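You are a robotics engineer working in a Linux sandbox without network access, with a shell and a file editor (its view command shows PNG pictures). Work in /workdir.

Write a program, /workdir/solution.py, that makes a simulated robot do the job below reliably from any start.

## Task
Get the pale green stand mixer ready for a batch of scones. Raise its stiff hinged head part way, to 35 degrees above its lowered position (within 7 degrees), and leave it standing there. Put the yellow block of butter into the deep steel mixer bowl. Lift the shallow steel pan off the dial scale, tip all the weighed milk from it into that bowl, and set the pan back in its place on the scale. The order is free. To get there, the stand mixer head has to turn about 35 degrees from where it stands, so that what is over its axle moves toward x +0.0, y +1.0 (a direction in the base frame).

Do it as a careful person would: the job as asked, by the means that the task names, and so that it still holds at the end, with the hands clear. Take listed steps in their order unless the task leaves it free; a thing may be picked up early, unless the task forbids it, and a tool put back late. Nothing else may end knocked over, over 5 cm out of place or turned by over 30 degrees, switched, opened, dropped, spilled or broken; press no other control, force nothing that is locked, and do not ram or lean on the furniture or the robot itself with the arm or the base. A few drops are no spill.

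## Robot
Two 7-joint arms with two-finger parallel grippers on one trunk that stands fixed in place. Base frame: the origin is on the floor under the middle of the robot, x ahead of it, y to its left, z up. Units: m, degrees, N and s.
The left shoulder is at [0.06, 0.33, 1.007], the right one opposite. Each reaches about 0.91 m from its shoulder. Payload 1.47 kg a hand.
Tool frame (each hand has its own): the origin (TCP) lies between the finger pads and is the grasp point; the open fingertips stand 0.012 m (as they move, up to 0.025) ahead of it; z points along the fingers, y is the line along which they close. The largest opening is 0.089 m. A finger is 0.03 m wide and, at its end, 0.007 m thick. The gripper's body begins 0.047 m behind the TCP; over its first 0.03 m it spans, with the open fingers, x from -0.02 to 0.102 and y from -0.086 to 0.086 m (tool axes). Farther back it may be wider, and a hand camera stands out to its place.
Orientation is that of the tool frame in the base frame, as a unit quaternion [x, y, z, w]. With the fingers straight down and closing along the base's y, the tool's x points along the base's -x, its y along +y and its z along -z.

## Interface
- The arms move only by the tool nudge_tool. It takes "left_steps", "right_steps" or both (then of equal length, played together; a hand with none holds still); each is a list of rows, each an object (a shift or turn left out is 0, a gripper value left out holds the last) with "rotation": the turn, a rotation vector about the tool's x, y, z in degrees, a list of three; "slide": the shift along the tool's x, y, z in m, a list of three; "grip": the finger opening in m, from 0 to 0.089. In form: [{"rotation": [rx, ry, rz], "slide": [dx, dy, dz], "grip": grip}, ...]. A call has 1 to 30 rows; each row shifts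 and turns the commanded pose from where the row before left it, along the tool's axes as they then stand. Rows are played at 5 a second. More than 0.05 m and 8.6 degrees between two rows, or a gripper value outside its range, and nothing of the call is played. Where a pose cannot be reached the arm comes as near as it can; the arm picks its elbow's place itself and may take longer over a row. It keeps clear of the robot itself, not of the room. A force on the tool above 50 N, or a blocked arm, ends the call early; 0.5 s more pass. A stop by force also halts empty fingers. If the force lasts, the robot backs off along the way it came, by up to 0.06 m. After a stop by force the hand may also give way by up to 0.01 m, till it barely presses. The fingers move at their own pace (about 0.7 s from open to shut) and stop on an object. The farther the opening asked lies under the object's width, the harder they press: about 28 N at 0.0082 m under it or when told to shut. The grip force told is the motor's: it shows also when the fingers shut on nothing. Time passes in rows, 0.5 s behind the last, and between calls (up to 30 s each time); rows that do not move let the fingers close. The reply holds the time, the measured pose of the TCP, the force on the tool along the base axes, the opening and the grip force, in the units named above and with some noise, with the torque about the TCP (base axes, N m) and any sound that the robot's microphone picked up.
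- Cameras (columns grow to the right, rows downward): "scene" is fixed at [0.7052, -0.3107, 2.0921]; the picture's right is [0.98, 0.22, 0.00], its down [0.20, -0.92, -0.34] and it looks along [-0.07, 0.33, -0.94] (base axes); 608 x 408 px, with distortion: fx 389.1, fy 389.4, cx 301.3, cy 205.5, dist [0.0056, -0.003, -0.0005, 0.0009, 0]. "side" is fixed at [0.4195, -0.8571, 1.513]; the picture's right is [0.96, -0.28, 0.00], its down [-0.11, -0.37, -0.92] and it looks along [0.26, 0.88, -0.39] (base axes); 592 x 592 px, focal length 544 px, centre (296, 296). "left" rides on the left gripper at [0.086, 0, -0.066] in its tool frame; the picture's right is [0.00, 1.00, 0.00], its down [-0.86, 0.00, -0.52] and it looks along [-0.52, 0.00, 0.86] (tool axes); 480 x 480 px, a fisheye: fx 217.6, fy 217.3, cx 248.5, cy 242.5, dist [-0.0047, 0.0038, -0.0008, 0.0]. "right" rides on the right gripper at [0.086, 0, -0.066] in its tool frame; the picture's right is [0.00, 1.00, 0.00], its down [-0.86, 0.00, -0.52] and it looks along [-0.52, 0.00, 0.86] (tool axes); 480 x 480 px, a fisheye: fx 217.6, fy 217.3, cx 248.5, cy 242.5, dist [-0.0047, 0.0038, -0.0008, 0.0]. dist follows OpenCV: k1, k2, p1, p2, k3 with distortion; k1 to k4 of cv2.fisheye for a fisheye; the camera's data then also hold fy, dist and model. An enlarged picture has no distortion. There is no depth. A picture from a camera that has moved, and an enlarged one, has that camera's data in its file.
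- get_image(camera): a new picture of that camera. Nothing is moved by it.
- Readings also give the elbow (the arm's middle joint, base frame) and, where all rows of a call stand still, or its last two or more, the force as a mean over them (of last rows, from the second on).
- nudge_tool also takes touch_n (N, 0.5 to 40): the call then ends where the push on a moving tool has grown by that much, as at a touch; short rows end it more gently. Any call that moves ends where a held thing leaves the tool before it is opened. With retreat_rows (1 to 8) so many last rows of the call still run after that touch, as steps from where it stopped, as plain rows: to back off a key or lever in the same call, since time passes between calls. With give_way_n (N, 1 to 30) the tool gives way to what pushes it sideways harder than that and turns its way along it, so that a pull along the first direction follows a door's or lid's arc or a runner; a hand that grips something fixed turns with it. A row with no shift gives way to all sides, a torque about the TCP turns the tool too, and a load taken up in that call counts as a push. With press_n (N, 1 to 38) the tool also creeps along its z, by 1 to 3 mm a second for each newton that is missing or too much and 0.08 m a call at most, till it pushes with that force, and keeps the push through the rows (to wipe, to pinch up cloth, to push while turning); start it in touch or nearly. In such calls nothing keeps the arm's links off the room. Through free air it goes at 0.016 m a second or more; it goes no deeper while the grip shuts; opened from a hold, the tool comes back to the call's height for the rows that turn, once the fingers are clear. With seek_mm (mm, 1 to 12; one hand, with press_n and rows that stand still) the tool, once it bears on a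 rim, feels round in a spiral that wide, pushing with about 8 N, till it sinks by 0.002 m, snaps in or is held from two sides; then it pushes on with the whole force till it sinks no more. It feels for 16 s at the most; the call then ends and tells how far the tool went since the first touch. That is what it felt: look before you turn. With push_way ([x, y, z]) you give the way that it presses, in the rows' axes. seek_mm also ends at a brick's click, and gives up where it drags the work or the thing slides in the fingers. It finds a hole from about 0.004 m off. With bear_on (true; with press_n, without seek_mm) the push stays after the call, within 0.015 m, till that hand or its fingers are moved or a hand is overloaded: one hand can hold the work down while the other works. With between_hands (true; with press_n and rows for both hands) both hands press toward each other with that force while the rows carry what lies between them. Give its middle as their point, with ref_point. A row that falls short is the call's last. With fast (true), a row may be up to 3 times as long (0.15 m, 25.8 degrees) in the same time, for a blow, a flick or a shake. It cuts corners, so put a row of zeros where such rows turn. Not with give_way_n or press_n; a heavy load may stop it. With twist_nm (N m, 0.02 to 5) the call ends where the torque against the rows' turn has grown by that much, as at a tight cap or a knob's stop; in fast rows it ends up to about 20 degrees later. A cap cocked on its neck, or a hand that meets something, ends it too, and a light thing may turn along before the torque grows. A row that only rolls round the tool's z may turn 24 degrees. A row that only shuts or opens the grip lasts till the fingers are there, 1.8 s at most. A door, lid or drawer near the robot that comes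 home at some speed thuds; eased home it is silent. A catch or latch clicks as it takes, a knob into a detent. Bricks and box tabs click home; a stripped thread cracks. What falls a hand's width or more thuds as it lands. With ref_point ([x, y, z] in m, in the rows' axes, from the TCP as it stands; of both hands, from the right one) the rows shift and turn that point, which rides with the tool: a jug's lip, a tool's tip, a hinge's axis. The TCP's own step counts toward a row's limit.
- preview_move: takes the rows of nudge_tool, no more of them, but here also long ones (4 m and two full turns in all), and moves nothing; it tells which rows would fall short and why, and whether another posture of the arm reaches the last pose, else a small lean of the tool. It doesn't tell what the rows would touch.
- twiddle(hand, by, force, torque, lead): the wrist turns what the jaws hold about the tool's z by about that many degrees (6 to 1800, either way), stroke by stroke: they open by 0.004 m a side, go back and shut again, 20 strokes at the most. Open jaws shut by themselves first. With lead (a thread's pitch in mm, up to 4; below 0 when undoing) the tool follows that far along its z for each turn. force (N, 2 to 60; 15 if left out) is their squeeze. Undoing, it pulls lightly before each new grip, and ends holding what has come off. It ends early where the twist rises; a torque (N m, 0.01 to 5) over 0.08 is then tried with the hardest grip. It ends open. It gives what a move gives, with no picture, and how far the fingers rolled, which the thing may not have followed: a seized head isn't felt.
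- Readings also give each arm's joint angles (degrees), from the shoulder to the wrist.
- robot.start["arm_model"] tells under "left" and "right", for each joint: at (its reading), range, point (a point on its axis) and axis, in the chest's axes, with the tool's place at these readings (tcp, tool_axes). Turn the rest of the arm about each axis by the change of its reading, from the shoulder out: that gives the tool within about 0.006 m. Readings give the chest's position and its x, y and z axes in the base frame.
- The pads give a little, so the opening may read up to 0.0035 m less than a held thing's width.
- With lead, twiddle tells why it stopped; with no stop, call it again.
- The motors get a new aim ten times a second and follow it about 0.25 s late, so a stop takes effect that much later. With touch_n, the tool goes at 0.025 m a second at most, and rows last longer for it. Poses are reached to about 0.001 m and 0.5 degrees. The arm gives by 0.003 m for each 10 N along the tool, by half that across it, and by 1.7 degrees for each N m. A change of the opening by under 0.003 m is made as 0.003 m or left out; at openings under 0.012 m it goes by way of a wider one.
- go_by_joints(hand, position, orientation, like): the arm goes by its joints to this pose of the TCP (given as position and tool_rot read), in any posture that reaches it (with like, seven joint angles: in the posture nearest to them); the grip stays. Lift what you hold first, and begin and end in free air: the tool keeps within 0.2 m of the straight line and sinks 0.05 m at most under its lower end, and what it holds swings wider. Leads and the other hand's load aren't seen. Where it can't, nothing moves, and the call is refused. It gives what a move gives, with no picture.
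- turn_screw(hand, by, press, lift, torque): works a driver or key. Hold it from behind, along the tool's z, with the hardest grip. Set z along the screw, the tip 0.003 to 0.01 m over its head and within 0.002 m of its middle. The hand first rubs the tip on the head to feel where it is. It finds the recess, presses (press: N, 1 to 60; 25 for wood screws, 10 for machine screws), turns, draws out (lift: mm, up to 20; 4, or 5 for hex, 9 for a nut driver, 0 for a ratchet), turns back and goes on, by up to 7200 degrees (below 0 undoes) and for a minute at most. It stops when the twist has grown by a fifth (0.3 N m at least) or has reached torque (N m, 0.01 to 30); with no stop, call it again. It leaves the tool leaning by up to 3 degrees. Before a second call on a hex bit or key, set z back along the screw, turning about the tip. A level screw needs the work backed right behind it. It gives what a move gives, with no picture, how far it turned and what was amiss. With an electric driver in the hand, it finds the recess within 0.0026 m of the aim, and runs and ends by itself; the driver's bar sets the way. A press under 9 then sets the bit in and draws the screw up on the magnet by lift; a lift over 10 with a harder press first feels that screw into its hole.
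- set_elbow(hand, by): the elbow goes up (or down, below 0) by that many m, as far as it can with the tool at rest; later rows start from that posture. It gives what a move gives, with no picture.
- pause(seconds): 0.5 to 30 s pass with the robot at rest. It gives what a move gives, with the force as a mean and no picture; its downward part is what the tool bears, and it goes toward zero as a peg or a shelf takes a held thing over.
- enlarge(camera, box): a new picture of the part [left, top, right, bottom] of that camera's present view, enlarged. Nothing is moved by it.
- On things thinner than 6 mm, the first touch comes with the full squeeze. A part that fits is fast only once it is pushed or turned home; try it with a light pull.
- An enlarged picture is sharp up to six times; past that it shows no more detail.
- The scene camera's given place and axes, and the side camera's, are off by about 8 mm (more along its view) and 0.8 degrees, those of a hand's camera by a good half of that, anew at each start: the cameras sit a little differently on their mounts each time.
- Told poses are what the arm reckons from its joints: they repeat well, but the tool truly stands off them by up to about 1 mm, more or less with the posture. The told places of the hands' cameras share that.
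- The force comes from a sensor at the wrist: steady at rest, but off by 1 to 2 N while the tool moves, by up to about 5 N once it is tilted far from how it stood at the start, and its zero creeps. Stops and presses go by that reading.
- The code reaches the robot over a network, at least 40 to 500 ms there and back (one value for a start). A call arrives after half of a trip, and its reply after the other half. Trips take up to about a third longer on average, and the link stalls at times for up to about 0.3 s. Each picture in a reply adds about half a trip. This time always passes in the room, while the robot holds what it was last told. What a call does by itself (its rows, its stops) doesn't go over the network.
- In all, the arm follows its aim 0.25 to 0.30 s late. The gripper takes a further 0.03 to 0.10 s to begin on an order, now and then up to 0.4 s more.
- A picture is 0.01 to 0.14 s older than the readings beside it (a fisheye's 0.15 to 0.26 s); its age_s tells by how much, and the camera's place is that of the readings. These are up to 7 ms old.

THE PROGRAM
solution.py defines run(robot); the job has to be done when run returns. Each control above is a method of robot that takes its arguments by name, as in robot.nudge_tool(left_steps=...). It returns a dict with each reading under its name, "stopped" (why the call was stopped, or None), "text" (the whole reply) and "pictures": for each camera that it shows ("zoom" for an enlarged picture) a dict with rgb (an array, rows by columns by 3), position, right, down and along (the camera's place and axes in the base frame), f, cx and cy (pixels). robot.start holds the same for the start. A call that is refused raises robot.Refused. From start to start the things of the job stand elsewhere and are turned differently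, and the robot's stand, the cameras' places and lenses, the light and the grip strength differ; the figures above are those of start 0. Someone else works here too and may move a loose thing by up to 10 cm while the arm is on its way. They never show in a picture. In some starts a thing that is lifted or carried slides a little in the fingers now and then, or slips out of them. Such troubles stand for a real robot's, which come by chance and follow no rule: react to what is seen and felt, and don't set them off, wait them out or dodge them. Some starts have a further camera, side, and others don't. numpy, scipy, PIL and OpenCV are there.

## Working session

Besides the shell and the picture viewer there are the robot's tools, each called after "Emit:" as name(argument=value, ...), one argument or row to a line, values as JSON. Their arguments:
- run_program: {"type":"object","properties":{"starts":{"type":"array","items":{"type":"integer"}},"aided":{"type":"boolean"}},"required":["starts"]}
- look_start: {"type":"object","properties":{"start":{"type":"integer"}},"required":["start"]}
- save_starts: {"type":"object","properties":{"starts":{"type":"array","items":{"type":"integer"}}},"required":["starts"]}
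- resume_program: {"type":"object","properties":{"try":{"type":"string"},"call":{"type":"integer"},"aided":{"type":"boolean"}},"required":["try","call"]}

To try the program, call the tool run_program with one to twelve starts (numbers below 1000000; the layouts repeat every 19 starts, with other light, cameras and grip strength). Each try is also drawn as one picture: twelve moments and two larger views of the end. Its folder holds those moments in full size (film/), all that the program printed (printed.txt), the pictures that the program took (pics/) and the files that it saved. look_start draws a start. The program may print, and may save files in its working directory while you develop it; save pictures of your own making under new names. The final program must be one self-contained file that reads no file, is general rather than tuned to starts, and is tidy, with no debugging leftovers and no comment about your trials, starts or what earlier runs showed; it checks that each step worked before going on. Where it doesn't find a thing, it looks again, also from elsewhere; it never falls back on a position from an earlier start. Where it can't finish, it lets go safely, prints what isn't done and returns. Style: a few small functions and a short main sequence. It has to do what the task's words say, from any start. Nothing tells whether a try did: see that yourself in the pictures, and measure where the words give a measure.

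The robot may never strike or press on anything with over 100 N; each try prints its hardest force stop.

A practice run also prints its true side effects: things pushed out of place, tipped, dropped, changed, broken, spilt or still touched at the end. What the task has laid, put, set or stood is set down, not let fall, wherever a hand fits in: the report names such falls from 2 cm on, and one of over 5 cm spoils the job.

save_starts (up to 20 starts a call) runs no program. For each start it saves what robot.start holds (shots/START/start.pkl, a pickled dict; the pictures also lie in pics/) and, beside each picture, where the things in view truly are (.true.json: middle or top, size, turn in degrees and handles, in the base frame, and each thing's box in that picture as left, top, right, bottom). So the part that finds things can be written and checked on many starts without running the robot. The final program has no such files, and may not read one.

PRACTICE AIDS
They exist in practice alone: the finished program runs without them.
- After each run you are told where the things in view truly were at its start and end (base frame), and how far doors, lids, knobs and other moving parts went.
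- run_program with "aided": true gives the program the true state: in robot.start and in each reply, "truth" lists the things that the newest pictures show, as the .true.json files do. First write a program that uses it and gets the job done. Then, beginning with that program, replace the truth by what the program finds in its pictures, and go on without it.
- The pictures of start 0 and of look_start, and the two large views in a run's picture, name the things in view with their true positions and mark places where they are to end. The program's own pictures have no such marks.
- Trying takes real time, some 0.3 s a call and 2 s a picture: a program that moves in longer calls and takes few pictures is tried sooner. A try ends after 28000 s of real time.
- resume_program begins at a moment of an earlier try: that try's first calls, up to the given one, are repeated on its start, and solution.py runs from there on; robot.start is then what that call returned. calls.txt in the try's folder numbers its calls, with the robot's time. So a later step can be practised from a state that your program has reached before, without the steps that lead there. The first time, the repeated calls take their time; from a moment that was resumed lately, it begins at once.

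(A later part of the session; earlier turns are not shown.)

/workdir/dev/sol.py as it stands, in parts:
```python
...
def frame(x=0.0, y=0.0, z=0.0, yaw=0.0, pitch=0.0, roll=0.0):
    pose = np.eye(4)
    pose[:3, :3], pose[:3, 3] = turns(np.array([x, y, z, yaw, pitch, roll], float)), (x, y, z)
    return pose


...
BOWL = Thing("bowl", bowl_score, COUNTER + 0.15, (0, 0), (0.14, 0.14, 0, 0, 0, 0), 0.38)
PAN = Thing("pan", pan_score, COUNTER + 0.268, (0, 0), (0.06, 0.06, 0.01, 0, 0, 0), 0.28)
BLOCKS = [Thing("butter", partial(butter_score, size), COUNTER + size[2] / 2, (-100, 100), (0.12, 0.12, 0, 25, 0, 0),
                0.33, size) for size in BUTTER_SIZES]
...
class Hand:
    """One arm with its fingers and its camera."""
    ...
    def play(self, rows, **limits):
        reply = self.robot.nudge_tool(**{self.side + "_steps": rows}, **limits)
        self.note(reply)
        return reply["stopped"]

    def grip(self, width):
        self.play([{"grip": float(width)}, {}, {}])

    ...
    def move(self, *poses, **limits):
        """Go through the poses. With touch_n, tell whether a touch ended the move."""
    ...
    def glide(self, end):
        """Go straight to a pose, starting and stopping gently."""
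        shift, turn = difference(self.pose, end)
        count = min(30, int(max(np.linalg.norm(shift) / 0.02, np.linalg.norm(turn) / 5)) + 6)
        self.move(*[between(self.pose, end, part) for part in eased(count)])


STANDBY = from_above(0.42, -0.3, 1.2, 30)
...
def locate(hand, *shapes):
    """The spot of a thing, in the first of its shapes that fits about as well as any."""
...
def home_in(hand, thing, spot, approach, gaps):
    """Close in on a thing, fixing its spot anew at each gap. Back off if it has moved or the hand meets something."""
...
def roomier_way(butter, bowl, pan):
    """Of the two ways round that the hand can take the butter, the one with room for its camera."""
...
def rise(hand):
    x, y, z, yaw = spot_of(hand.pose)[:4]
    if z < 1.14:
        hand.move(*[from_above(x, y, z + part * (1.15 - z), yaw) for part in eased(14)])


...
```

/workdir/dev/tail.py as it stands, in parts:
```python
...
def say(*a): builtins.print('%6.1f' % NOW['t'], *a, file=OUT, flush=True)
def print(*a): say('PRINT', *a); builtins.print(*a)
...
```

```bash
cd /workdir; cat > dev/x12.py <<'P'


def run(robot):
    hand = Hand(robot, "right")
    block = BLOCKS[0]
    for _ in range(3):
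        try:
            bowl, pan, butter = locate(hand, BOWL), locate(hand, PAN), locate(hand, block)
            butter[3] = roomier_way(butter, bowl, pan)
            hand.glide(STANDBY)
            butter = home_in(hand, block, butter, over_butter, (0.19, 0.04, 0))
            break
        except Trouble:
            rise(hand); hand.glide(STANDBY)
    base = hand.pose
    def call(rows):
        st = hand.play(rows)
        return ' %.1f,%.1f%s' % (hand.width * 1e3, hand.squeeze, 'S' * bool(st))
    c = 0.055
    rng = np.random.default_rng(int(abs(base[0, 3]) * 1e6))
    for k in range(28):
        if k % 4 == 0: order = rng.permutation(list('ABCD'))
        v = order[k % 4]
        hand.grip(c + .0084)
        pose = {'A': base, 'B': frame(z=.005) @ base @ frame(pitch=-20), 'C': base, 'D': base @ frame(z=-0.010)}[v]
        hand.move(pose)
        o = ''
        for w in (c + .0053, c + .0022, c - .0009):
            o1 = call([{'grip': float(w)}])
        o += o1
        o += call([{'grip': float(c - .004)}, {}, {}] if v != 'C' else [{'grip': float(c - .004), 'slide': [0, 0, -.002]}, {'slide': [0, 0, -.002]}, {}])
        est = []
        for _ in range(2):
            o += call([{'slide': [0, 0, 0]}] * 6); est.append(hand.width + hand.squeeze / 1600)
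        if v == 'C': hand.play([{'slide': [0, 0, .004]}, {}])
        n = np.mean(est) - 0.0006
        say('EXP', v, '%.1f' % (c * 1e3), o, '-> %.1f' % (n * 1e3))
        if 'S' in o and hand.squeeze < 1: c = n - 0.001
        else: c += 0.6 * (n - c)
        if c < 0.035: break
    hand.grip(0.07)
P
cat dev/sol.py dev/x12.py dev/tail.py > solution.py
```

```text
(no output)
```

Emit:
run_program(
  starts=[127,132,9,15,18,4],
  aided=true,
)

```text
start 127: the program ran to its end; ended at 372 s after 249 calls; force stops 0; side effects: butter broken; picture: runs/040_start127/film.png
truly, at the start (base frame, m): stand mixer head middle [0.544, 0.33, 1.186], turned to -0.0 degrees (shut 0.0, open 50.0); butter middle [0.454, -0.29, 0.918], turned -150.0 degrees; mixer bowl middle [0.553, -0.081, 0.975], turned -102.0 degrees; scale pan middle [0.872, -0.038, 1.147], turned -180.0 degrees; stand mixer speed dial middle [0.617, 0.405, 1.189], turned to 0.0 degrees (shut 0.0, open 120.0); stand mixer beater middle [0.545, 0.25, 1.032], turned to 0.0 degrees (shut 0.0, open 180.0); stand mixer middle [0.545, 0.32, 1.013], turned 0.0 degrees
truly, at the end (base frame, m): stand mixer head middle [0.544, 0.33, 1.186], turned to -0.0 degrees (shut 0.0, open 50.0); butter middle [0.456, -0.29, 0.918], turned -150.0 degrees; mixer bowl middle [0.553, -0.081, 0.975], turned -102.0 degrees; scale pan middle [0.872, -0.038, 1.147], turned -180.0 degrees; stand mixer speed dial middle [0.617, 0.405, 1.189], turned to 0.0 degrees (shut 0.0, open 120.0); stand mixer beater middle [0.545, 0.25, 1.032], turned to 0.0 degrees (shut 0.0, open 180.0); stand mixer middle [0.545, 0.32, 1.013], turned 0.0 degrees
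truly, parts that move: stand mixer head turns from 0 (shut) to 50 (open) degrees: -0 at the start, -0 to -0 on the way, -0 at the end; stand mixer speed dial turns from 0 (shut) to 120 (open) degrees: 0 at the start, 0 to 0 on the way, 0 at the end; stand mixer beater turns from 0 (shut) to 180 (open) degrees: 0 at the start, 0 to 0 on the way, 0 at the end

start 132: the program ran to its end; ended at 360 s after 246 calls; force stops 0; side effects: butter broken; picture: runs/040_start132/film.png
truly, at the start (base frame, m): stand mixer head middle [0.544, 0.33, 1.186], turned to -0.0 degrees (shut 0.0, open 50.0); butter middle [0.519, -0.215, 0.918], turned 149.0 degrees; mixer bowl middle [0.501, -0.005, 0.975], turned 85.0 degrees; scale pan middle [0.872, -0.038, 1.147], turned -180.0 degrees; stand mixer speed dial middle [0.617, 0.405, 1.189], turned to 0.0 degrees (shut 0.0, open 120.0); stand mixer beater middle [0.545, 0.25, 1.032], turned to 0.0 degrees (shut 0.0, open 180.0); stand mixer middle [0.545, 0.32, 1.013], turned 0.0 degrees
truly, at the end (base frame, m): stand mixer head middle [0.544, 0.33, 1.186], turned to -0.0 degrees (shut 0.0, open 50.0); butter middle [0.52, -0.215, 0.918], turned 148.0 degrees; mixer bowl middle [0.501, -0.005, 0.975], turned 85.0 degrees; scale pan middle [0.872, -0.038, 1.147], turned -180.0 degrees; stand mixer speed dial middle [0.617, 0.405, 1.189], turned to 0.0 degrees (shut 0.0, open 120.0); stand mixer beater middle [0.545, 0.25, 1.032], turned to 0.0 degrees (shut 0.0, open 180.0); stand mixer middle [0.545, 0.32, 1.013], turned 0.0 degrees; dial scale middle [0.851, -0.017, 0.998], turned -135.0 degrees
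truly, parts that move: stand mixer head turns from 0 (shut) to 50 (open) degrees: -0 at the start, -0 to -0 on the way, -0 at the end; stand mixer speed dial turns from 0 (shut) to 120 (open) degrees: 0 at the start, 0 to 0 on the way, 0 at the end; stand mixer beater turns from 0 (shut) to 180 (open) degrees: 0 at the start, 0 to 0 on the way, 0 at the end

start 9: the program ran to its end; ended at 355 s after 249 calls; force stops 0; side effects: butter broken; picture: runs/040_start9/film.png
truly, at the start (base frame, m): stand mixer head middle [0.544, 0.33, 1.186], turned to -0.0 degrees (shut 0.0, open 50.0); butter middle [0.571, -0.317, 0.918], turned 83.0 degrees; mixer bowl middle [0.539, -0.064, 0.975], turned -46.0 degrees; scale pan middle [0.872, -0.038, 1.147], turned -180.0 degrees; stand mixer speed dial middle [0.617, 0.405, 1.189], turned to 0.0 degrees (shut 0.0, open 120.0); stand mixer beater middle [0.545, 0.25, 1.032], turned to 0.0 degrees (shut 0.0, open 180.0); stand mixer middle [0.545, 0.32, 1.013], turned 0.0 degrees
truly, at the end (base frame, m): stand mixer head middle [0.544, 0.33, 1.186], turned to -0.0 degrees (shut 0.0, open 50.0); butter middle [0.57, -0.317, 0.918], turned 83.0 degrees; mixer bowl middle [0.539, -0.064, 0.975], turned -46.0 degrees; scale pan middle [0.872, -0.038, 1.147], turned -180.0 degrees; stand mixer speed dial middle [0.617, 0.405, 1.189], turned to 0.0 degrees (shut 0.0, open 120.0); stand mixer beater middle [0.545, 0.25, 1.032], turned to 0.0 degrees (shut 0.0, open 180.0); stand mixer middle [0.545, 0.32, 1.013], turned 0.0 degrees; dial scale middle [0.851, -0.017, 0.998], turned -135.0 degrees
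truly, parts that move: stand mixer head turns from 0 (shut) to 50 (open) degrees: -0 at the start, -0 to -0 on the way, -0 at the end; stand mixer speed dial turns from 0 (shut) to 120 (open) degrees: 0 at the start, 0 to 0 on the way, 0 at the end; stand mixer beater turns from 0 (shut) to 180 (open) degrees: 0 at the start, 0 to 0 on the way, 0 at the end; dial scale cradle slides from -2 (shut) to 16 (open) mm: 0.4 at the start, 0.4 to 0.4 on the way, 0.4 at the end

start 15: the program ran to its end; ended at 381 s after 249 calls; force stops 0; side effects: butter broken; picture: runs/040_start15/film.png
truly, at the start (base frame, m): stand mixer head middle [0.544, 0.28, 1.186], turned to -0.0 degrees (shut 0.0, open 50.0); butter middle [0.516, -0.324, 0.918], turned -132.0 degrees; mixer bowl middle [0.537, -0.08, 0.975], turned -41.0 degrees; scale pan middle [0.872, -0.088, 1.147], turned -180.0 degrees; stand mixer speed dial middle [0.617, 0.355, 1.189], turned to 0.0 degrees (shut 0.0, open 120.0); stand mixer beater middle [0.545, 0.2, 1.032], turned to 0.0 degrees (shut 0.0, open 180.0); stand mixer middle [0.545, 0.27, 1.013], turned 0.0 degrees
truly, at the end (base frame, m): stand mixer head middle [0.544, 0.28, 1.186], turned to -0.0 degrees (shut 0.0, open 50.0); butter middle [0.516, -0.323, 0.918], turned -131.0 degrees; mixer bowl middle [0.537, -0.08, 0.975], turned -41.0 degrees; scale pan middle [0.872, -0.088, 1.147], turned -180.0 degrees; stand mixer speed dial middle [0.617, 0.355, 1.189], turned to 0.0 degrees (shut 0.0, open 120.0); stand mixer beater middle [0.545, 0.2, 1.032], turned to 0.0 degrees (shut 0.0, open 180.0); stand mixer middle [0.545, 0.27, 1.013], turned 0.0 degrees; dial scale needle middle [0.791, -0.008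, 1.007], turned to 9.0 degrees (shut -60.0, open 380.0); dial scale middle [0.851, -0.067, 0.998], turned -135.0 degrees
truly, parts that move: stand mixer head turns from 0 (shut) to 50 (open) degrees: -0 at the start, -0 to -0 on the way, -0 at the end; stand mixer speed dial turns from 0 (shut) to 120 (open) degrees: 0 at the start, 0 to 0 on the way, 0 at the end; stand mixer beater turns from 0 (shut) to 180 (open) degrees: 0 at the start, 0 to 0 on the way, 0 at the end; dial scale cradle slides from -2 (shut) to 16 (open) mm: 0.4 at the start, 0.4 to 0.4 on the way, 0.4 at the end; dial scale needle turns from -60 (shut) to 380 (open) degrees: 9 at the start, 9 to 9 on the way, 9 at the end

start 18: the program ran to its end; ended at 384 s after 246 calls; force stops 0; side effects: none; picture: runs/040_start18/film.png
truly, at the start (base frame, m): stand mixer head middle [0.544, 0.33, 1.186], turned to -0.0 degrees (shut 0.0, open 50.0); butter middle [0.519, -0.215, 0.918], turned 149.0 degrees; mixer bowl middle [0.501, -0.005, 0.975], turned 85.0 degrees; scale pan middle [0.872, -0.038, 1.147], turned -180.0 degrees; stand mixer speed dial middle [0.617, 0.405, 1.189], turned to 0.0 degrees (shut 0.0, open 120.0); stand mixer beater middle [0.545, 0.25, 1.032], turned to 0.0 degrees (shut 0.0, open 180.0); stand mixer middle [0.545, 0.32, 1.013], turned 0.0 degrees
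truly, at the end (base frame, m): stand mixer head middle [0.544, 0.33, 1.186], turned to -0.0 degrees (shut 0.0, open 50.0); butter middle [0.518, -0.216, 0.918], turned 149.0 degrees; mixer bowl middle [0.501, -0.005, 0.975], turned 85.0 degrees; scale pan middle [0.872, -0.038, 1.147], turned -180.0 degrees; stand mixer speed dial middle [0.617, 0.405, 1.189], turned to 0.0 degrees (shut 0.0, open 120.0); stand mixer beater middle [0.545, 0.25, 1.032], turned to 0.0 degrees (shut 0.0, open 180.0); stand mixer middle [0.545, 0.32, 1.013], turned 0.0 degrees; dial scale middle [0.851, -0.017, 0.998], turned -135.0 degrees; dial scale cradle middle [0.872, -0.038, 1.12], slid to 0.0004 (shut -0.002, open 0.016)
truly, parts that move: stand mixer head turns from 0 (shut) to 50 (open) degrees: -0 at the start, -0 to -0 on the way, -0 at the end; stand mixer speed dial turns from 0 (shut) to 120 (open) degrees: 0 at the start, 0 to 0 on the way, 0 at the end; stand mixer beater turns from 0 (shut) to 180 (open) degrees: 0 at the start, 0 to 0 on the way, 0 at the end; dial scale cradle slides from -2 (shut) to 16 (open) mm: 0.4 at the start, 0.4 to 0.4 on the way, 0.4 at the end

start 4: the program crashed; ended at 49 s after 24 calls; force stops 0; side effects: none; picture: runs/040_start4/film.png
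truly, at the start (base frame, m): stand mixer head middle [0.544, 0.33, 1.186], turned to -0.0 degrees (shut 0.0, open 50.0); butter middle [0.722, -0.304, 0.918], turned 39.0 degrees; mixer bowl middle [0.519, -0.027, 0.975], turned -44.0 degrees; scale pan middle [0.872, -0.038, 1.147], turned -180.0 degrees; stand mixer speed dial middle [0.617, 0.405, 1.189], turned to 0.0 degrees (shut 0.0, open 120.0); stand mixer beater middle [0.545, 0.25, 1.032], turned to 0.0 degrees (shut 0.0, open 180.0); stand mixer middle [0.545, 0.32, 1.013], turned 0.0 degrees
truly, at the end (base frame, m): stand mixer head middle [0.544, 0.33, 1.186], turned to -0.0 degrees (shut 0.0, open 50.0); butter middle [0.721, -0.303, 0.918], turned 40.0 degrees; mixer bowl middle [0.519, -0.027, 0.975], turned -44.0 degrees; scale pan middle [0.872, -0.038, 1.147], turned -180.0 degrees; stand mixer speed dial middle [0.617, 0.405, 1.189], turned to 0.0 degrees (shut 0.0, open 120.0); stand mixer beater middle [0.545, 0.25, 1.032], turned to 0.0 degrees (shut 0.0, open 180.0); dial scale middle [0.851, -0.017, 0.998], turned -135.0 degrees; stand mixer middle [0.545, 0.32, 1.013], turned 0.0 degrees; dial scale cradle middle [0.872, -0.038, 1.12], slid to 0.0004 (shut -0.002, open 0.016)
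truly, parts that move: stand mixer head turns from 0 (shut) to 50 (open) degrees: -0 at the start, -0 to -0 on the way, -0 at the end; stand mixer speed dial turns from 0 (shut) to 120 (open) degrees: 0 at the start, 0 to 0 on the way, 0 at the end; stand mixer beater turns from 0 (shut) to 180 (open) degrees: 0 at the start, 0 to 0 on the way, 0 at the end; dial scale cradle slides from -2 (shut) to 16 (open) mm: 0.4 at the start, 0.4 to 0.4 on the way, 0.4 at the end
Traceback (most recent call last):
  File "solution.py", line 761, in run
    try: _run(Spy(robot))
         ~~~~^^^^^^^^^^^^
  File "solution.py", line 689, in run
    hand.move(pose)
    ~~~~~~~~~^^^^^^
  File "solution.py", line 304, in move
    raise Trouble(f"the {self.side} arm cannot reach that far")
<run_path>.Trouble: the right arm cannot reach that far
```

```bash
cd /workdir; for d in runs/040*; do echo == $d; grep EXP $d/out.txt | cut -c12-120; done
```

```text
== runs/040_start127
D 55.0  54.3,1.1 52.8,0.1S 50.8,1.8 50.8,2.5 -> 51.5
A 52.9  52.0,0.4 50.8,0.1S 48.8,3.1 48.8,3.1 -> 50.1
B 51.3  50.4,0.5 48.4,4.2S 48.4,4.2 48.4,3.8 -> 50.3
C 50.7  49.7,1.5 48.0,4.6 48.0,5.1 48.0,4.3 -> 50.3
D 50.5  49.7,1.3 47.6,6.7 47.6,6.2 47.6,5.9 -> 50.8
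C 50.7  50.1,1.4 48.0,5.4 48.0,4.3 48.0,4.5 -> 50.1
B 50.4  49.7,1.2 47.6,6.6 47.6,6.8 47.6,6.4 -> 51.1
A 50.8  50.1,1.0 48.0,3.1S 47.6,3.7 47.6,3.5 -> 49.2
B 49.9  49.1,0.7 47.2,5.2 47.2,5.3 47.2,4.9 -> 49.8
A 49.8  49.1,0.3 47.2,5.3 47.2,4.9 47.2,5.4 -> 49.8
D 49.8  49.1,0.4 47.2,4.7 47.2,4.9 47.2,5.0 -> 49.7
C 49.7  49.1,0.4 47.2,5.0 47.2,4.3 47.2,4.4 -> 49.3
C 49.5  49.1,0.8 46.8,5.3 47.2,5.8 47.2,6.2 -> 50.3
A 50.0  49.1,1.0 47.6,4.7 47.6,4.5 47.6,4.5 -> 49.8
D 49.9  49.7,0.8 47.2,4.1 46.8,3.8 46.8,4.8 -> 48.9
B 49.3  48.4,0.9 46.8,4.8 46.8,4.9 46.8,4.3 -> 49.1
B 49.2  48.8,1.0 46.4,7.2 46.4,7.2 46.4,7.2 -> 50.3
C 49.8  49.1,0.6 46.8,5.0 46.8,4.8 46.8,5.0 -> 49.3
D 49.5  48.8,0.1 46.8,4.4S 46.8,4.2S 46.4,3.0 -> 48.2
A 48.7  47.6,0.3 46.4,4.5 46.0,4.7 46.0,4.8 -> 48.4
A 48.5  48.4,0.4 45.6,7.1 45.6,7.1 45.6,7.1 -> 49.4
B 49.1  48.4,0.1 45.6,6.1S 47.2,0.0S 45.6,3.9 -> 47.0
C 47.8  46.8,0.7 45.2,4.6 45.2,4.8 45.2,4.4 -> 47.5
D 47.6  46.8,0.9 45.2,6.2 45.2,5.9 45.2,6.0 -> 48.3
A 48.0  47.2,0.8 45.6,4.7 45.6,4.1 45.6,4.8 -> 47.8
B 47.9  47.6,0.4 45.2,4.3 45.2,4.9 45.2,5.1 -> 47.7
C 47.8  47.2,1.0 44.9,5.1S 44.5,5.2 44.5,5.9 -> 47.4
D 47.5  46.8,0.0 44.9,5.4 44.9,4.6 44.9,4.2 -> 47.1
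== runs/040_start132
D 55.0  54.5,0.9 52.3,0.1S 52.3,0.1 52.3,0.0 -> 51.7
C 50.7  55.7,0.1 48.7,6.3 48.7,7.0 48.7,6.2 -> 52.2
A 51.6  50.9,0.9 48.7,6.1 48.7,6.5 48.7,6.6 -> 52.2
B 52.0  51.1,1.1 49.2,4.6 49.2,4.8 49.2,4.5 -> 51.5
B 51.7  51.1,0.2 48.7,3.8S 48.7,3.4 48.7,3.5 -> 50.3
A 50.8  49.9,1.0 48.0,6.1 48.0,6.5 48.0,5.5 -> 51.1
C 51.0  50.4,0.9 48.0,3.9S 48.0,3.9 48.0,3.8 -> 49.8
D 50.3  49.9,0.0 47.5,4.5 47.5,3.8 47.5,4.7 -> 49.6
B 49.9  48.7,1.2 47.3,6.8 47.3,6.3 47.3,6.3 -> 50.6
C 50.3  49.2,0.6 47.3,3.2S 46.8,2.9 46.8,3.1 -> 48.1
D 49.0  48.0,0.1 46.3,4.2S 46.3,4.6 46.3,4.1 -> 48.4
A 48.6  47.5,1.3 45.6,6.7 46.1,6.3 46.1,5.4 -> 49.2
A 49.0  48.0,0.7 46.3,4.7 46.1,4.5 46.1,4.6 -> 48.3
B 48.6  48.5,0.7 45.6,6.4 45.6,6.5 45.6,6.2 -> 49.0
C 48.8  48.0,0.4 46.3,3.9 46.1,4.5 46.1,4.1 -> 48.2
D 48.4  47.5,1.2 45.6,6.3 45.6,6.5 45.6,6.1 -> 48.9
A 48.7  48.0,0.9 46.1,5.1 46.1,6.0 46.1,4.7 -> 48.8
B 48.8  48.0,0.7 45.6,4.4S 45.6,4.2 45.6,3.9 -> 47.5
C 48.0  47.5,0.7 45.1,3.6S 44.9,2.9 44.9,3.0 -> 46.1
D 46.9  46.3,0.7 44.4,4.6 44.4,4.6 44.4,5.0 -> 46.8
B 46.8  46.3,0.1 44.4,4.9 44.4,4.5 44.4,4.8 -> 46.7
A 46.8  46.3,0.2 43.9,7.0 43.9,6.7 43.9,6.7 -> 47.5
D 47.2  46.8,0.1 44.4,4.0 44.4,4.2 44.4,5.1 -> 46.7
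C 46.9  46.3,0.0 44.4,4.6 44.4,4.4 44.4,4.5 -> 46.6
D 46.7  46.3,0.3 43.9,7.5 43.9,7.0 43.9,7.1 -> 47.7
A 47.3  46.8,0.0 44.4,4.2 44.4,4.0 44.4,4.5 -> 46.5
C 46.8  46.1,1.3 43.9,5.2 43.9,5.4 43.9,5.5 -> 46.7
B 46.7  46.3,1.0 43.9,5.9 43.9,5.5 43.9,5.3 -> 46.7
== runs/040_start15
B 55.0  54.2,1.2 52.2,6.8 52.5,6.2 52.5,6.1 -> 55.7
C 55.4  54.2,0.8 52.5,4.4 52.5,5.4 52.5,4.9 -> 55.1
D 55.2  54.2,0.6 52.8,4.3 52.8,4.6 52.8,4.1 -> 54.9
A 55.1  53.9,1.4 52.5,4.9 52.5,4.5 52.5,4.6 -> 54.7
C 54.9  53.9,2.0 51.4,2.0 50.8,0.1S 50.8,0.5 -> 50.4
B 49.4  49.3,3.7 47.6,9.3 47.6,9.5 47.6,9.7 -> 53.0
D 51.6  50.8,0.7 48.3,2.0S 47.9,2.7 47.9,2.7 -> 49.0
A 50.0  49.3,0.8 47.3,4.8 47.3,4.6 47.3,4.5 -> 49.5
C 49.7  49.7,0.7 47.3,4.9 47.3,4.7 47.3,4.8 -> 49.7
B 49.7  47.9,3.4 47.3,6.0 47.3,6.0 47.3,5.3 -> 50.2
D 50.0  49.3,0.3 47.3,4.3 47.3,4.7 47.3,5.1 -> 49.8
A 49.9  49.7,0.3 47.3,4.7 47.3,4.9 47.3,5.0 -> 49.8
A 49.8  49.3,1.0 47.3,4.9 47.3,4.5 47.3,4.6 -> 49.5
B 49.7  49.3,1.1 46.9,6.7 46.9,7.0 46.9,7.1 -> 50.7
C 50.3  49.7,0.5 47.3,4.4 47.3,4.2 47.3,3.9 -> 49.2
D 49.7  48.6,1.2 47.3,6.1 47.3,6.3 47.3,6.8 -> 50.8
B 50.3  49.3,1.2 46.9,1.6S 46.9,2.0 46.9,1.8 -> 47.5
D 48.6  47.9,0.7 45.5,4.1S 45.5,3.7 45.5,3.4 -> 47.1
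A 47.7  46.9,1.0 45.1,4.3 45.1,4.4 45.1,4.6 -> 47.3
C 47.5  46.5,1.0 44.8,6.8 44.8,6.3 44.8,6.4 -> 48.2
B 47.9  46.9,1.2 45.1,4.6 45.1,4.0 45.1,4.6 -> 47.2
A 47.5  46.5,1.2 44.8,6.1 44.8,6.3 44.8,6.4 -> 48.2
C 47.9  46.9,1.1 44.8,3.9S 44.8,3.7 44.8,3.8 -> 46.5
D 47.1  46.5,0.5 44.4,5.0 44.4,5.7 44.4,5.0 -> 47.1
B 47.1  46.5,0.6 44.4,6.4 44.4,5.5 44.4,6.6 -> 47.6
D 47.4  46.5,0.3 44.8,4.3 44.8,4.4 44.8,4.5 -> 47.0
A 47.1  45.8,1.3 44.8,4.6 44.8,5.2 44.8,4.6 -> 47.3
C 47.2  46.9,0.5 45.5,0.0S 43.7,2.8 43.7,2.5 -> 44.8
== runs/040_start18
A 55.0  54.5,0.6 52.4,5.5 52.4,5.5 52.4,5.4 -> 55.2
B 55.1  54.5,0.2 52.4,4.6 52.4,5.5 52.4,4.5 -> 54.9
D 55.0  54.5,0.4 52.4,4.8 52.4,5.4 52.4,4.9 -> 55.0
C 55.0  54.7,1.0 52.4,4.7 52.4,4.9 52.4,5.4 -> 55.0
B 55.0  54.7,0.4 52.4,4.8 52.4,4.8 52.4,4.9 -> 54.8
D 54.9  54.1,2.3 52.4,5.8 52.4,6.1 52.4,5.6 -> 55.5
A 55.2  54.5,0.9 52.4,5.0 52.4,5.3 52.4,5.4 -> 55.1
C 55.2  54.5,0.8 52.4,5.0 52.4,4.8 52.4,4.8 -> 54.8
C 55.0  54.7,1.0 52.4,4.9 52.4,4.0 52.4,4.3 -> 54.4
B 54.6  54.1,1.5 52.4,6.1 52.4,6.0 52.4,5.5 -> 55.4
A 55.1  54.5,0.7 52.4,5.1 52.4,5.5 52.4,5.5 -> 55.2
D 55.2  54.7,1.1 52.4,5.5 52.4,5.4 52.4,5.3 -> 55.1
B 55.2  54.7,0.3 52.9,4.3 52.9,4.2 52.9,5.0 -> 55.2
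A 55.2  54.7,0.4 52.9,4.6 52.9,4.4 52.9,4.9 -> 55.2
D 55.2  54.7,0.7 52.4,4.9 52.4,5.0 52.9,4.9 -> 55.1
C 55.2  54.7,0.2 52.4,4.7 52.4,4.7 52.4,4.0 -> 54.5
C 54.8  54.1,1.3 52.0,5.4 52.0,5.5 52.0,5.4 -> 54.8
D 54.8  53.1,3.8 52.4,5.7 52.4,5.7 52.4,6.0 -> 55.5
B 55.2  54.7,0.9 52.9,5.2 52.4,5.2 52.4,5.0 -> 55.0
A 55.1  54.7,0.7 52.4,4.9 52.9,4.8 52.9,4.9 -> 55.3
B 55.2  54.7,0.6 52.9,4.9 52.9,5.0 52.9,4.8 -> 55.4
C 55.3  54.7,0.2 52.4,4.3 52.4,4.6 52.4,4.3 -> 54.6
D 54.9  54.1,1.3 52.4,5.1 52.4,5.9 52.4,6.2 -> 55.6
A 55.3  54.5,0.8 52.4,5.2 52.4,5.8 52.4,4.8 -> 55.1
B 55.2  54.7,1.1 52.4,4.6 52.4,4.8 52.4,4.8 -> 54.8
D 55.0  54.7,1.1 52.4,4.8 52.4,4.9 52.4,4.5 -> 54.7
C 54.8  54.1,0.8 52.0,5.8 52.0,5.9 52.0,5.5 -> 55.0
A 54.9  56.4,0.1S 52.4,3.9 52.4,3.3 52.4,2.9 -> 53.7
== runs/040_start4
A 55.0  54.7,2.4 52.5,5.2 52.5,5.5 52.5,5.1 -> 55.2
== runs/040_start9
A 55.0  54.3,0.9 52.4,4.2 52.4,4.8 52.4,4.4 -> 54.7
D 54.8  54.3,0.4 52.1,5.5 52.1,4.7 52.1,4.9 -> 54.5
C 54.6  54.3,0.4 52.1,5.1 52.1,4.9 52.1,4.9 -> 54.6
B 54.6  54.3,0.7 51.7,6.5 52.1,6.0 52.1,6.3 -> 55.3
A 55.0  54.0,0.9 52.4,4.7 52.4,4.4 52.4,4.4 -> 54.6
B 54.7  54.3,0.7 52.4,5.4 52.4,5.3 52.4,5.1 -> 55.1
D 54.9  54.3,0.2 51.3,1.3S 51.3,1.8 51.3,1.6 -> 51.8
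C 53.0  52.4,0.1 50.9,0.1S 49.0,3.2 49.0,3.0 -> 50.3
C 51.4  50.5,0.7 49.0,0.7S 47.5,3.4 47.5,3.7 -> 49.1
A 50.0  49.0,1.0 47.5,4.3S 47.1,4.3 47.1,4.3 -> 49.2
D 49.5  48.6,1.6 46.7,6.1 46.7,6.2 46.7,5.9 -> 49.9
B 49.7  48.6,0.4 46.7,6.8 46.7,6.2 46.7,5.7 -> 49.8
D 49.8  49.0,0.8 47.1,4.3 47.1,4.4 47.1,4.8 -> 49.4
B 49.5  49.0,0.6 46.7,3.3S 46.7,3.3 46.4,2.8 -> 47.9
A 48.5  47.9,1.3 46.0,5.7 46.0,5.4 46.0,5.2 -> 48.7
C 48.6  47.9,0.7 46.0,4.0 46.0,4.9 46.0,4.3 -> 48.3
B 48.4  47.5,2.0 46.0,6.2 46.0,6.0 46.0,5.9 -> 49.1
A 48.8  47.9,1.3 46.4,5.3S 46.0,3.9 46.0,4.0 -> 47.9
C 48.3  47.1,1.1 45.6,6.3 45.6,6.6 45.6,6.7 -> 49.2
D 48.8  47.5,0.5 46.0,4.6S 46.0,4.3 46.0,3.8 -> 47.9
B 48.3  47.1,0.8 45.6,4.8 45.6,4.7 45.6,4.6 -> 47.9
D 48.1  47.5,0.7 45.2,6.9 45.2,6.8 45.2,6.6 -> 48.8
C 48.5  47.1,0.2 45.6,3.7S 45.6,3.3 45.6,3.8 -> 47.2
A 47.7  47.1,0.6 44.8,6.1 44.8,6.5 44.8,6.5 -> 48.3
A 48.0  47.1,0.8 45.6,4.8 45.6,4.6 45.6,4.8 -> 47.9
D 48.0  47.5,0.1 45.2,5.0 45.2,5.1 45.2,4.7 -> 47.7
C 47.8  47.1,0.7 45.2,4.3S 45.2,3.3 45.2,4.0 -> 46.9
B 47.2  46.4,0.6 44.5,6.3 44.5,6.7 44.5,6.4 -> 48.0
```

```bash
cd /workdir; grep -n -B14 -A1 "EXP C 50.7" runs/040_start132/out.txt | cut -c1-250 | head -40; echo; grep -n -B10 "EXP A 54.9" runs/040_start18/out.txt | cut -c1-250; echo;  grep -n -B10 "EXP B 49.1" runs/040_start127/out.txt | cut -c1-250; echo; grep -n -B10 "EXP C 54.9" runs/040_start15/out.txt | cut -c1-250;  grep -n -B10 "EXP D 55.0" runs/040_start127/out.txt runs/040_start132/out.txt -h | cut -c1-250
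```

```text
19-  34.9     1 0.0541 at [0.5114, -0.2103, 0.9366] F [-0.2, -0.3, 0.4] w 0.0545 0.9 q [21, 1, -6, 121, 0, 58, 47]   
20-  36.5     3 0.051000000000000004 at [0.511, -0.2102, 0.9361] F [0.1, 0.1, -0.1] w 0.0523 0.1 q [21, 1, -6, 121, 0, 58, 47] stopped in row 3 (right hand): the held thing left the tool; the commanded pose is now the measured one  
21-  38.3     6  at [0.511, -0.2102, 0.9362] F [0.1, 0.0, -0.1] w 0.0523 0.1 q [21, 1, -6, 121, 0, 58, 47]   
22-  40.1     6  at [0.511, -0.2102, 0.9362] F [0.0, 0.0, -0.1] w 0.0523 0.0 q [21, 1, -6, 121, 0, 58, 47]   
23-  40.1 EXP D 55.0  54.5,0.9 52.3,0.1S 52.3,0.1 52.3,0.0 -> 51.7
24-  41.6     3 0.05913124999999999 at [0.511, -0.2102, 0.9362] F [0.0, 0.1, -0.1] w 0.0593 0.1 q [21, 1, -6, 121, 0, 58, 47]   
25-  42.4     1  at [0.5108, -0.2105, 0.9271] F [0.3, -0.2, 0.0] w 0.0593 0.0 q [20, 2, -6, 122, 0, 56, 47]   
26-  44.0     1 0.05603124999999999 at [0.5109, -0.2106, 0.9273] F [0.2, -0.1, 0.1] w 0.0564 0.0 q [20, 2, -6, 122, 0, 56, 47]   
27-  45.4     1 0.05293124999999999 at [0.5109, -0.2105, 0.9273] F [0.2, -0.1, 0.0] w 0.0533 0.0 q [20, 2, -6, 122, 0, 56, 47]   
28-  46.8     1 0.049831249999999994 at [0.5109, -0.2105, 0.9274] F [0.2, -0.1, -0.1] w 0.0557 0.1 q [20, 2, -6, 122, 0, 56, 47]   
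29-  48.5     3 0.04673124999999999 at [0.511, -0.2104, 0.9304] F [-0.1, -0.1, -2.0] w 0.0487 6.3 q [20, 2, -6, 121, 0, 57, 47]   
30-  50.4     6  at [0.5111, -0.2104, 0.9304] F [0.0, -0.1, -2.1] w 0.0487 7.0 q [20, 2, -6, 121, 0, 57, 47]   
31-  52.2     6  at [0.5111, -0.2104, 0.9304] F [-0.2, -0.1, -2.1] w 0.0487 6.2 q [20, 2, -6, 121, 0, 57, 47]   
32-  53.2     2  at [0.5111, -0.2106, 0.9273] F [-0.2, 0.0, -0.1] w 0.0487 6.8 q [20, 2, -6, 122, 0, 57, 47]   
33:  53.2 EXP C 50.7  55.7,0.1 48.7,6.3 48.7,7.0 48.7,6.2 -> 52.2
34-  54.7     3 0.06002749999999999 at [0.511, -0.2106, 0.9272] F [0.0, -0.1, 0.0] w 0.0595 0.1 q [20, 2, -6, 122, 0, 57, 47]   

263- 369.7     2  at [0.5119, -0.2119, 0.9265] F [-0.6, -0.1, -0.2] w 0.0524 6.0 q [24, 2, -10, 121, 0, 57, 46]   
264- 369.7 EXP C 54.8  54.1,0.8 52.0,5.8 52.0,5.9 52.0,5.5 -> 55.0
265- 371.3     3 0.06330723698542698 at [0.5118, -0.2119, 0.9264] F [-0.1, 0.1, 0.3] w 0.0633 0.0 q [24, 2, -10, 121, 0, 57, 46]   
266- 372.2     1  at [0.5119, -0.212, 0.9265] F [-0.2, 0.1, 0.2] w 0.0633 0.0 q [24, 2, -10, 121, 0, 57, 46]   
267- 373.7     1 0.06020723698542697 at [0.5119, -0.212, 0.9264] F [0.0, 0.1, 0.2] w 0.06 0.0 q [24, 2, -10, 121, 0, 57, 45]   
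268- 374.6     1 0.057107236985426975 at [0.5119, -0.212, 0.9264] F [0.1, 0.1, 0.2] w 0.0573 0.0 q [24, 2, -10, 121, 0, 57, 45]   
269- 376.7     1 0.054007236985426976 at [0.5117, -0.2123, 0.9259] F [-0.1, 0.3, 0.2] w 0.0564 0.1 q [24, 2, -10, 122, 0, 56, 45] stopped in row 1 (right hand): the held thing left the tool; the commanded pose is now the measured one  
270- 378.0     3 0.05090723698542697 at [0.5117, -0.2123, 0.926] F [-0.3, 0.1, 0.4] w 0.0524 3.9 q [24, 2, -10, 122, 0, 56, 45]   
271- 380.0     6  at [0.5117, -0.2123, 0.926] F [-0.3, 0.2, 0.4] w 0.0524 3.3 q [24, 2, -10, 122, 0, 56, 45]   
272- 381.9     6  at [0.5117, -0.2123, 0.926] F [-0.1, 0.1, 0.5] w 0.0524 2.9 q [24, 2, -10, 122, 0, 56, 45]   
273: 381.9 EXP A 54.9  56.4,0.1S 52.4,3.9 52.4,3.3 52.4,2.9 -> 53.7

209- 284.9     6  at [0.4453, -0.2959, 0.9274] F [-0.7, 0.0, 2.9] w 0.0456 7.1 q [21, -14, -15, 138, -4, 55, -21]   
210- 284.9 EXP A 48.5  48.4,0.4 45.6,7.1 45.6,7.1 45.6,7.1 -> 49.4
211- 286.3     3 0.057470690077860105 at [0.4458, -0.2962, 0.9267] F [0.0, 0.1, -0.2] w 0.0576 0.1 q [21, -14, -15, 138, -4, 55, -21]   
212- 287.6     3  at [0.4451, -0.296, 0.9319] F [-0.1, 0.0, -0.3] w 0.0576 0.0 q [22, 1, -13, 120, -7, 78, -18]   
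213- 289.1     1 0.05437069007786011 at [0.445, -0.2961, 0.9317] F [-0.2, 0.0, -0.4] w 0.0543 0.0 q [22, 1, -13, 120, -7, 78, -18]   
214- 290.0     1 0.05127069007786011 at [0.445, -0.2961, 0.9317] F [-0.2, 0.0, -0.3] w 0.0516 0.2 q [22, 1, -13, 120, -7, 78, -18]   
215- 290.9     1 0.04817069007786011 at [0.445, -0.2961, 0.9317] F [-0.1, -0.1, -0.3] w 0.0484 0.1 q [22, 1, -13, 120, -7, 78, -18]   
216- 292.6     3 0.045070690077860104 at [0.4453, -0.2958, 0.9313] F [0.2, 0.3, 0.0] w 0.0456 6.1 q [22, 1, -13, 120, -7, 78, -18] stopped in row 3 (right hand): the held thing left the tool; the commanded pose is now the measured one  
217- 293.8     6  at [0.4454, -0.2957, 0.9318] F [0.1, 0.0, 0.0] w 0.0472 0.0 q [22, 1, -13, 120, -7, 78, -18] stopped in row 4 (right hand): the held thing left the tool; the commanded pose is now the measured one  
218- 295.6     6  at [0.4451, -0.2959, 0.9318] F [0.4, -0.1, 0.5] w 0.0456 3.9 q [22, 1, -13, 120, -7, 78, -18]   
219: 295.6 EXP B 49.1  48.4,0.1 45.6,6.1S 47.2,0.0S 45.6,3.9 -> 47.0

53-  81.6 EXP A 55.1  53.9,1.4 52.5,4.9 52.5,4.5 52.5,4.6 -> 54.7
54-  83.1     3 0.06326671 at [0.5088, -0.3296, 0.9275] F [-0.1, -0.5, 0.1] w 0.0637 0.1 q [20, -2, -20, 126, -1, 56, -48]   
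55-  84.0     1  at [0.5088, -0.3295, 0.9274] F [0.3, -0.1, 0.4] w 0.0637 0.0 q [20, -2, -20, 125, -2, 56, -47]   
56-  85.5     1 0.06016671 at [0.5089, -0.3295, 0.9275] F [0.3, 0.0, 0.5] w 0.0605 0.1 q [20, -2, -20, 125, -2, 56, -47]   
57-  86.9     1 0.05706671 at [0.5089, -0.3295, 0.9275] F [0.2, -0.1, 0.7] w 0.0577 0.0 q [20, -2, -20, 125, -2, 56, -47]   
58-  87.8     1 0.05396671 at [0.5089, -0.3295, 0.9275] F [0.0, -0.2, 0.5] w 0.0539 2.0 q [20, -2, -20, 125, -2, 56, -47]   
59-  89.8     3 0.050866709999999996 at [0.5085, -0.3297, 0.9297] F [0.3, -0.3, -1.3] w 0.0514 2.0 q [20, -2, -20, 125, -2, 57, -47]   
60-  90.8     6  at [0.5091, -0.3293, 0.9311] F [-0.2, -0.3, 0.6] w 0.0508 0.1 q [20, -2, -20, 125, -2, 57, -47] stopped in row 3 (right hand): the held thing left the tool; the commanded pose is now the measured one  
61-  92.7     6  at [0.509, -0.3292, 0.9309] F [-0.7, -0.2, 0.0] w 0.0508 0.5 q [20, -2, -20, 125, -2, 57, -47]   
62-  93.8     2  at [0.5094, -0.3292, 0.9272] F [0.4, 0.1, 1.5] w 0.0511 0.5 q [20, -1, -20, 125, -2, 56, -47]   
63:  93.8 EXP C 54.9  53.9,2.0 51.4,2.0 50.8,0.1S 50.8,0.5 -> 50.4
15-  29.2    home_in 1  at [0.4453, -0.2962, 0.926] F [0.2, 0.2, 0.4] w 0.0888 0.1 q [24, -14, -18, 138, -5, 55, -21]   
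16-  30.3 SEE find<home_in butter [ 0.455 -0.29   0.918 30.037  0.     0.   ] err [ 0.9 -0.1  0.   0. ] score 0.57
17-  32.2     3 0.0634 at [0.4453, -0.2961, 0.9263] F [0.2, 0.2, 0.5] w 0.0628 0.1 q [24, -14, -18, 138, -5, 55, -20]   
18-  33.1     1  at [0.4461, -0.2954, 0.9365] F [0.2, 0.2, 0.1] w 0.0628 0.1 q [24, -14, -18, 137, -5, 57, -20]   
19-  34.5     1 0.0603 at [0.4462, -0.2953, 0.9365] F [0.1, 0.3, 0.1] w 0.0601 0.1 q [24, -14, -18, 137, -5, 57, -20]   
20-  36.0     1 0.0572 at [0.4462, -0.2953, 0.9365] F [0.3, 0.3, 0.1] w 0.0568 0.0 q [24, -14, -18, 137, -5, 57, -20]   
21-  37.4     1 0.0541 at [0.4461, -0.2952, 0.9366] F [0.0, 0.5, 0.4] w 0.0543 1.1 q [24, -14, -18, 137, -5, 57, -20]   
22-  39.1     3 0.051000000000000004 at [0.4456, -0.2954, 0.9364] F [0.0, 0.0, 0.3] w 0.0528 0.1 q [24, -14, -18, 136, -5, 58, -21] stopped in row 3 (right hand): the held thing left the tool; the commanded pose is now the measured one  
23-  41.0     6  at [0.4457, -0.2954, 0.9366] F [0.4, 0.0, 1.0] w 0.0508 1.8 q [24, -14, -18, 136, -5, 58, -21]   
24-  42.9     6  at [0.4456, -0.2954, 0.9366] F [0.4, -0.1, 1.0] w 0.0508 2.5 q [24, -14, -18, 136, -5, 58, -21]   
25:  42.9 EXP D 55.0  54.3,1.1 52.8,0.1S 50.8,1.8 50.8,2.5 -> 51.5
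--
13-  27.0    home_in 1  at [0.5107, -0.2103, 0.9267] F [-0.1, 0.1, 0.1] w 0.0888 0.1 q [21, 2, -6, 122, 0, 56, 47]   
14-  28.1 SEE find<home_in butter [  0.519  -0.216   0.918 -31.325   0.      0.   ] err [ 0.2 -1.4  0.  -0.3] score 0.47
15-  29.9     3 0.0634 at [0.5109, -0.2102, 0.9271] F [-0.1, 0.1, 0.2] w 0.0629 0.2 q [21, 2, -6, 122, 0, 56, 47]   
16-  30.8     1  at [0.5115, -0.2102, 0.9366] F [0.2, -0.1, 0.1] w 0.0629 0.1 q [21, 1, -6, 121, 0, 58, 47]   
17-  32.1     1 0.0603 at [0.5115, -0.2103, 0.9364] F [0.1, -0.1, 0.1] w 0.06 0.1 q [21, 1, -6, 121, 0, 58, 47]   
18-  33.5     1 0.0572 at [0.5115, -0.2102, 0.9364] F [0.1, -0.2, 0.0] w 0.0569 0.0 q [21, 1, -6, 121, 0, 58, 47]   
19-  34.9     1 0.0541 at [0.5114, -0.2103, 0.9366] F [-0.2, -0.3, 0.4] w 0.0545 0.9 q [21, 1, -6, 121, 0, 58, 47]   
20-  36.5     3 0.051000000000000004 at [0.511, -0.2102, 0.9361] F [0.1, 0.1, -0.1] w 0.0523 0.1 q [21, 1, -6, 121, 0, 58, 47] stopped in row 3 (right hand): the held thing left the tool; the commanded pose is now the measured one  
21-  38.3     6  at [0.511, -0.2102, 0.9362] F [0.1, 0.0, -0.1] w 0.0523 0.1 q [21, 1, -6, 121, 0, 58, 47]   
22-  40.1     6  at [0.511, -0.2102, 0.9362] F [0.0, 0.0, -0.1] w 0.0523 0.0 q [21, 1, -6, 121, 0, 58, 47]   
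23:  40.1 EXP D 55.0  54.5,0.9 52.3,0.1S 52.3,0.1 52.3,0.0 -> 51.7
```

```bash
cd /workdir; python3 -c "import mujoco; print(mujoco.__version__)" 2>&1 | tail -1; cat > dev/x13.py <<'P'


def run(robot):
    hand = Hand(robot, "right")
    block = BLOCKS[0]
    for _ in range(3):
        try:
            bowl, pan, butter = locate(hand, BOWL), locate(hand, PAN), locate(hand, block)
            butter[3] = roomier_way(butter, bowl, pan)
            hand.glide(STANDBY)
            butter = home_in(hand, block, butter, over_butter, (0.19, 0.04, 0))
            break
        except Trouble:
            rise(hand); hand.glide(STANDBY)
    base = hand.pose
    def call(rows):
        st = hand.play(rows)
        return ' %.1f,%.1f%s' % (hand.width * 1e3, hand.squeeze, 'S' * bool(st))
    V = dict(a=(5.3, 2.2, -.9, -4), b=(6.8, 3.7, .6, -2.5), c=(5.3, 2.2, -4), d=(8.4, -4), e=(4.3, 1.2, -1.9, -5), f=(4.5, 1.4, -1.7))
    c = 0.055
    rng = np.random.default_rng(int(abs(base[0, 3]) * 1e6))
    for k in range(48):
        if k % 6 == 0: order = rng.permutation(list(V))
        v = order[k % 6]
        o = [call([{'grip': float(c + w / 1000)}] + [{}] * 2 * (w < 0)) for w in V[v]][-2:]
        est = []
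        for _ in range(2):
            o += [call([{'slide': [0, 0, 0]}] * 2)]
            est.append(hand.width + np.interp(hand.squeeze, (0, 1.1, 2, 3.1, 5, 6.5, 9), (-1, .6, 1.3, 1.9, 2.5, 3, 3.8)) / 1000)
        n = np.mean(est); o = ''.join(o)
        say('EXP', v, '%.1f' % (c * 1e3), o, '-> %.1f' % (n * 1e3))
        c += (n - c) * (1 if abs(n - c) > .0008 else .25)
        if c < 0.035: break
    hand.grip(0.07)
P
cat dev/sol.py dev/x13.py dev/tail.py > solution.py
```

```text
3.10.0
```

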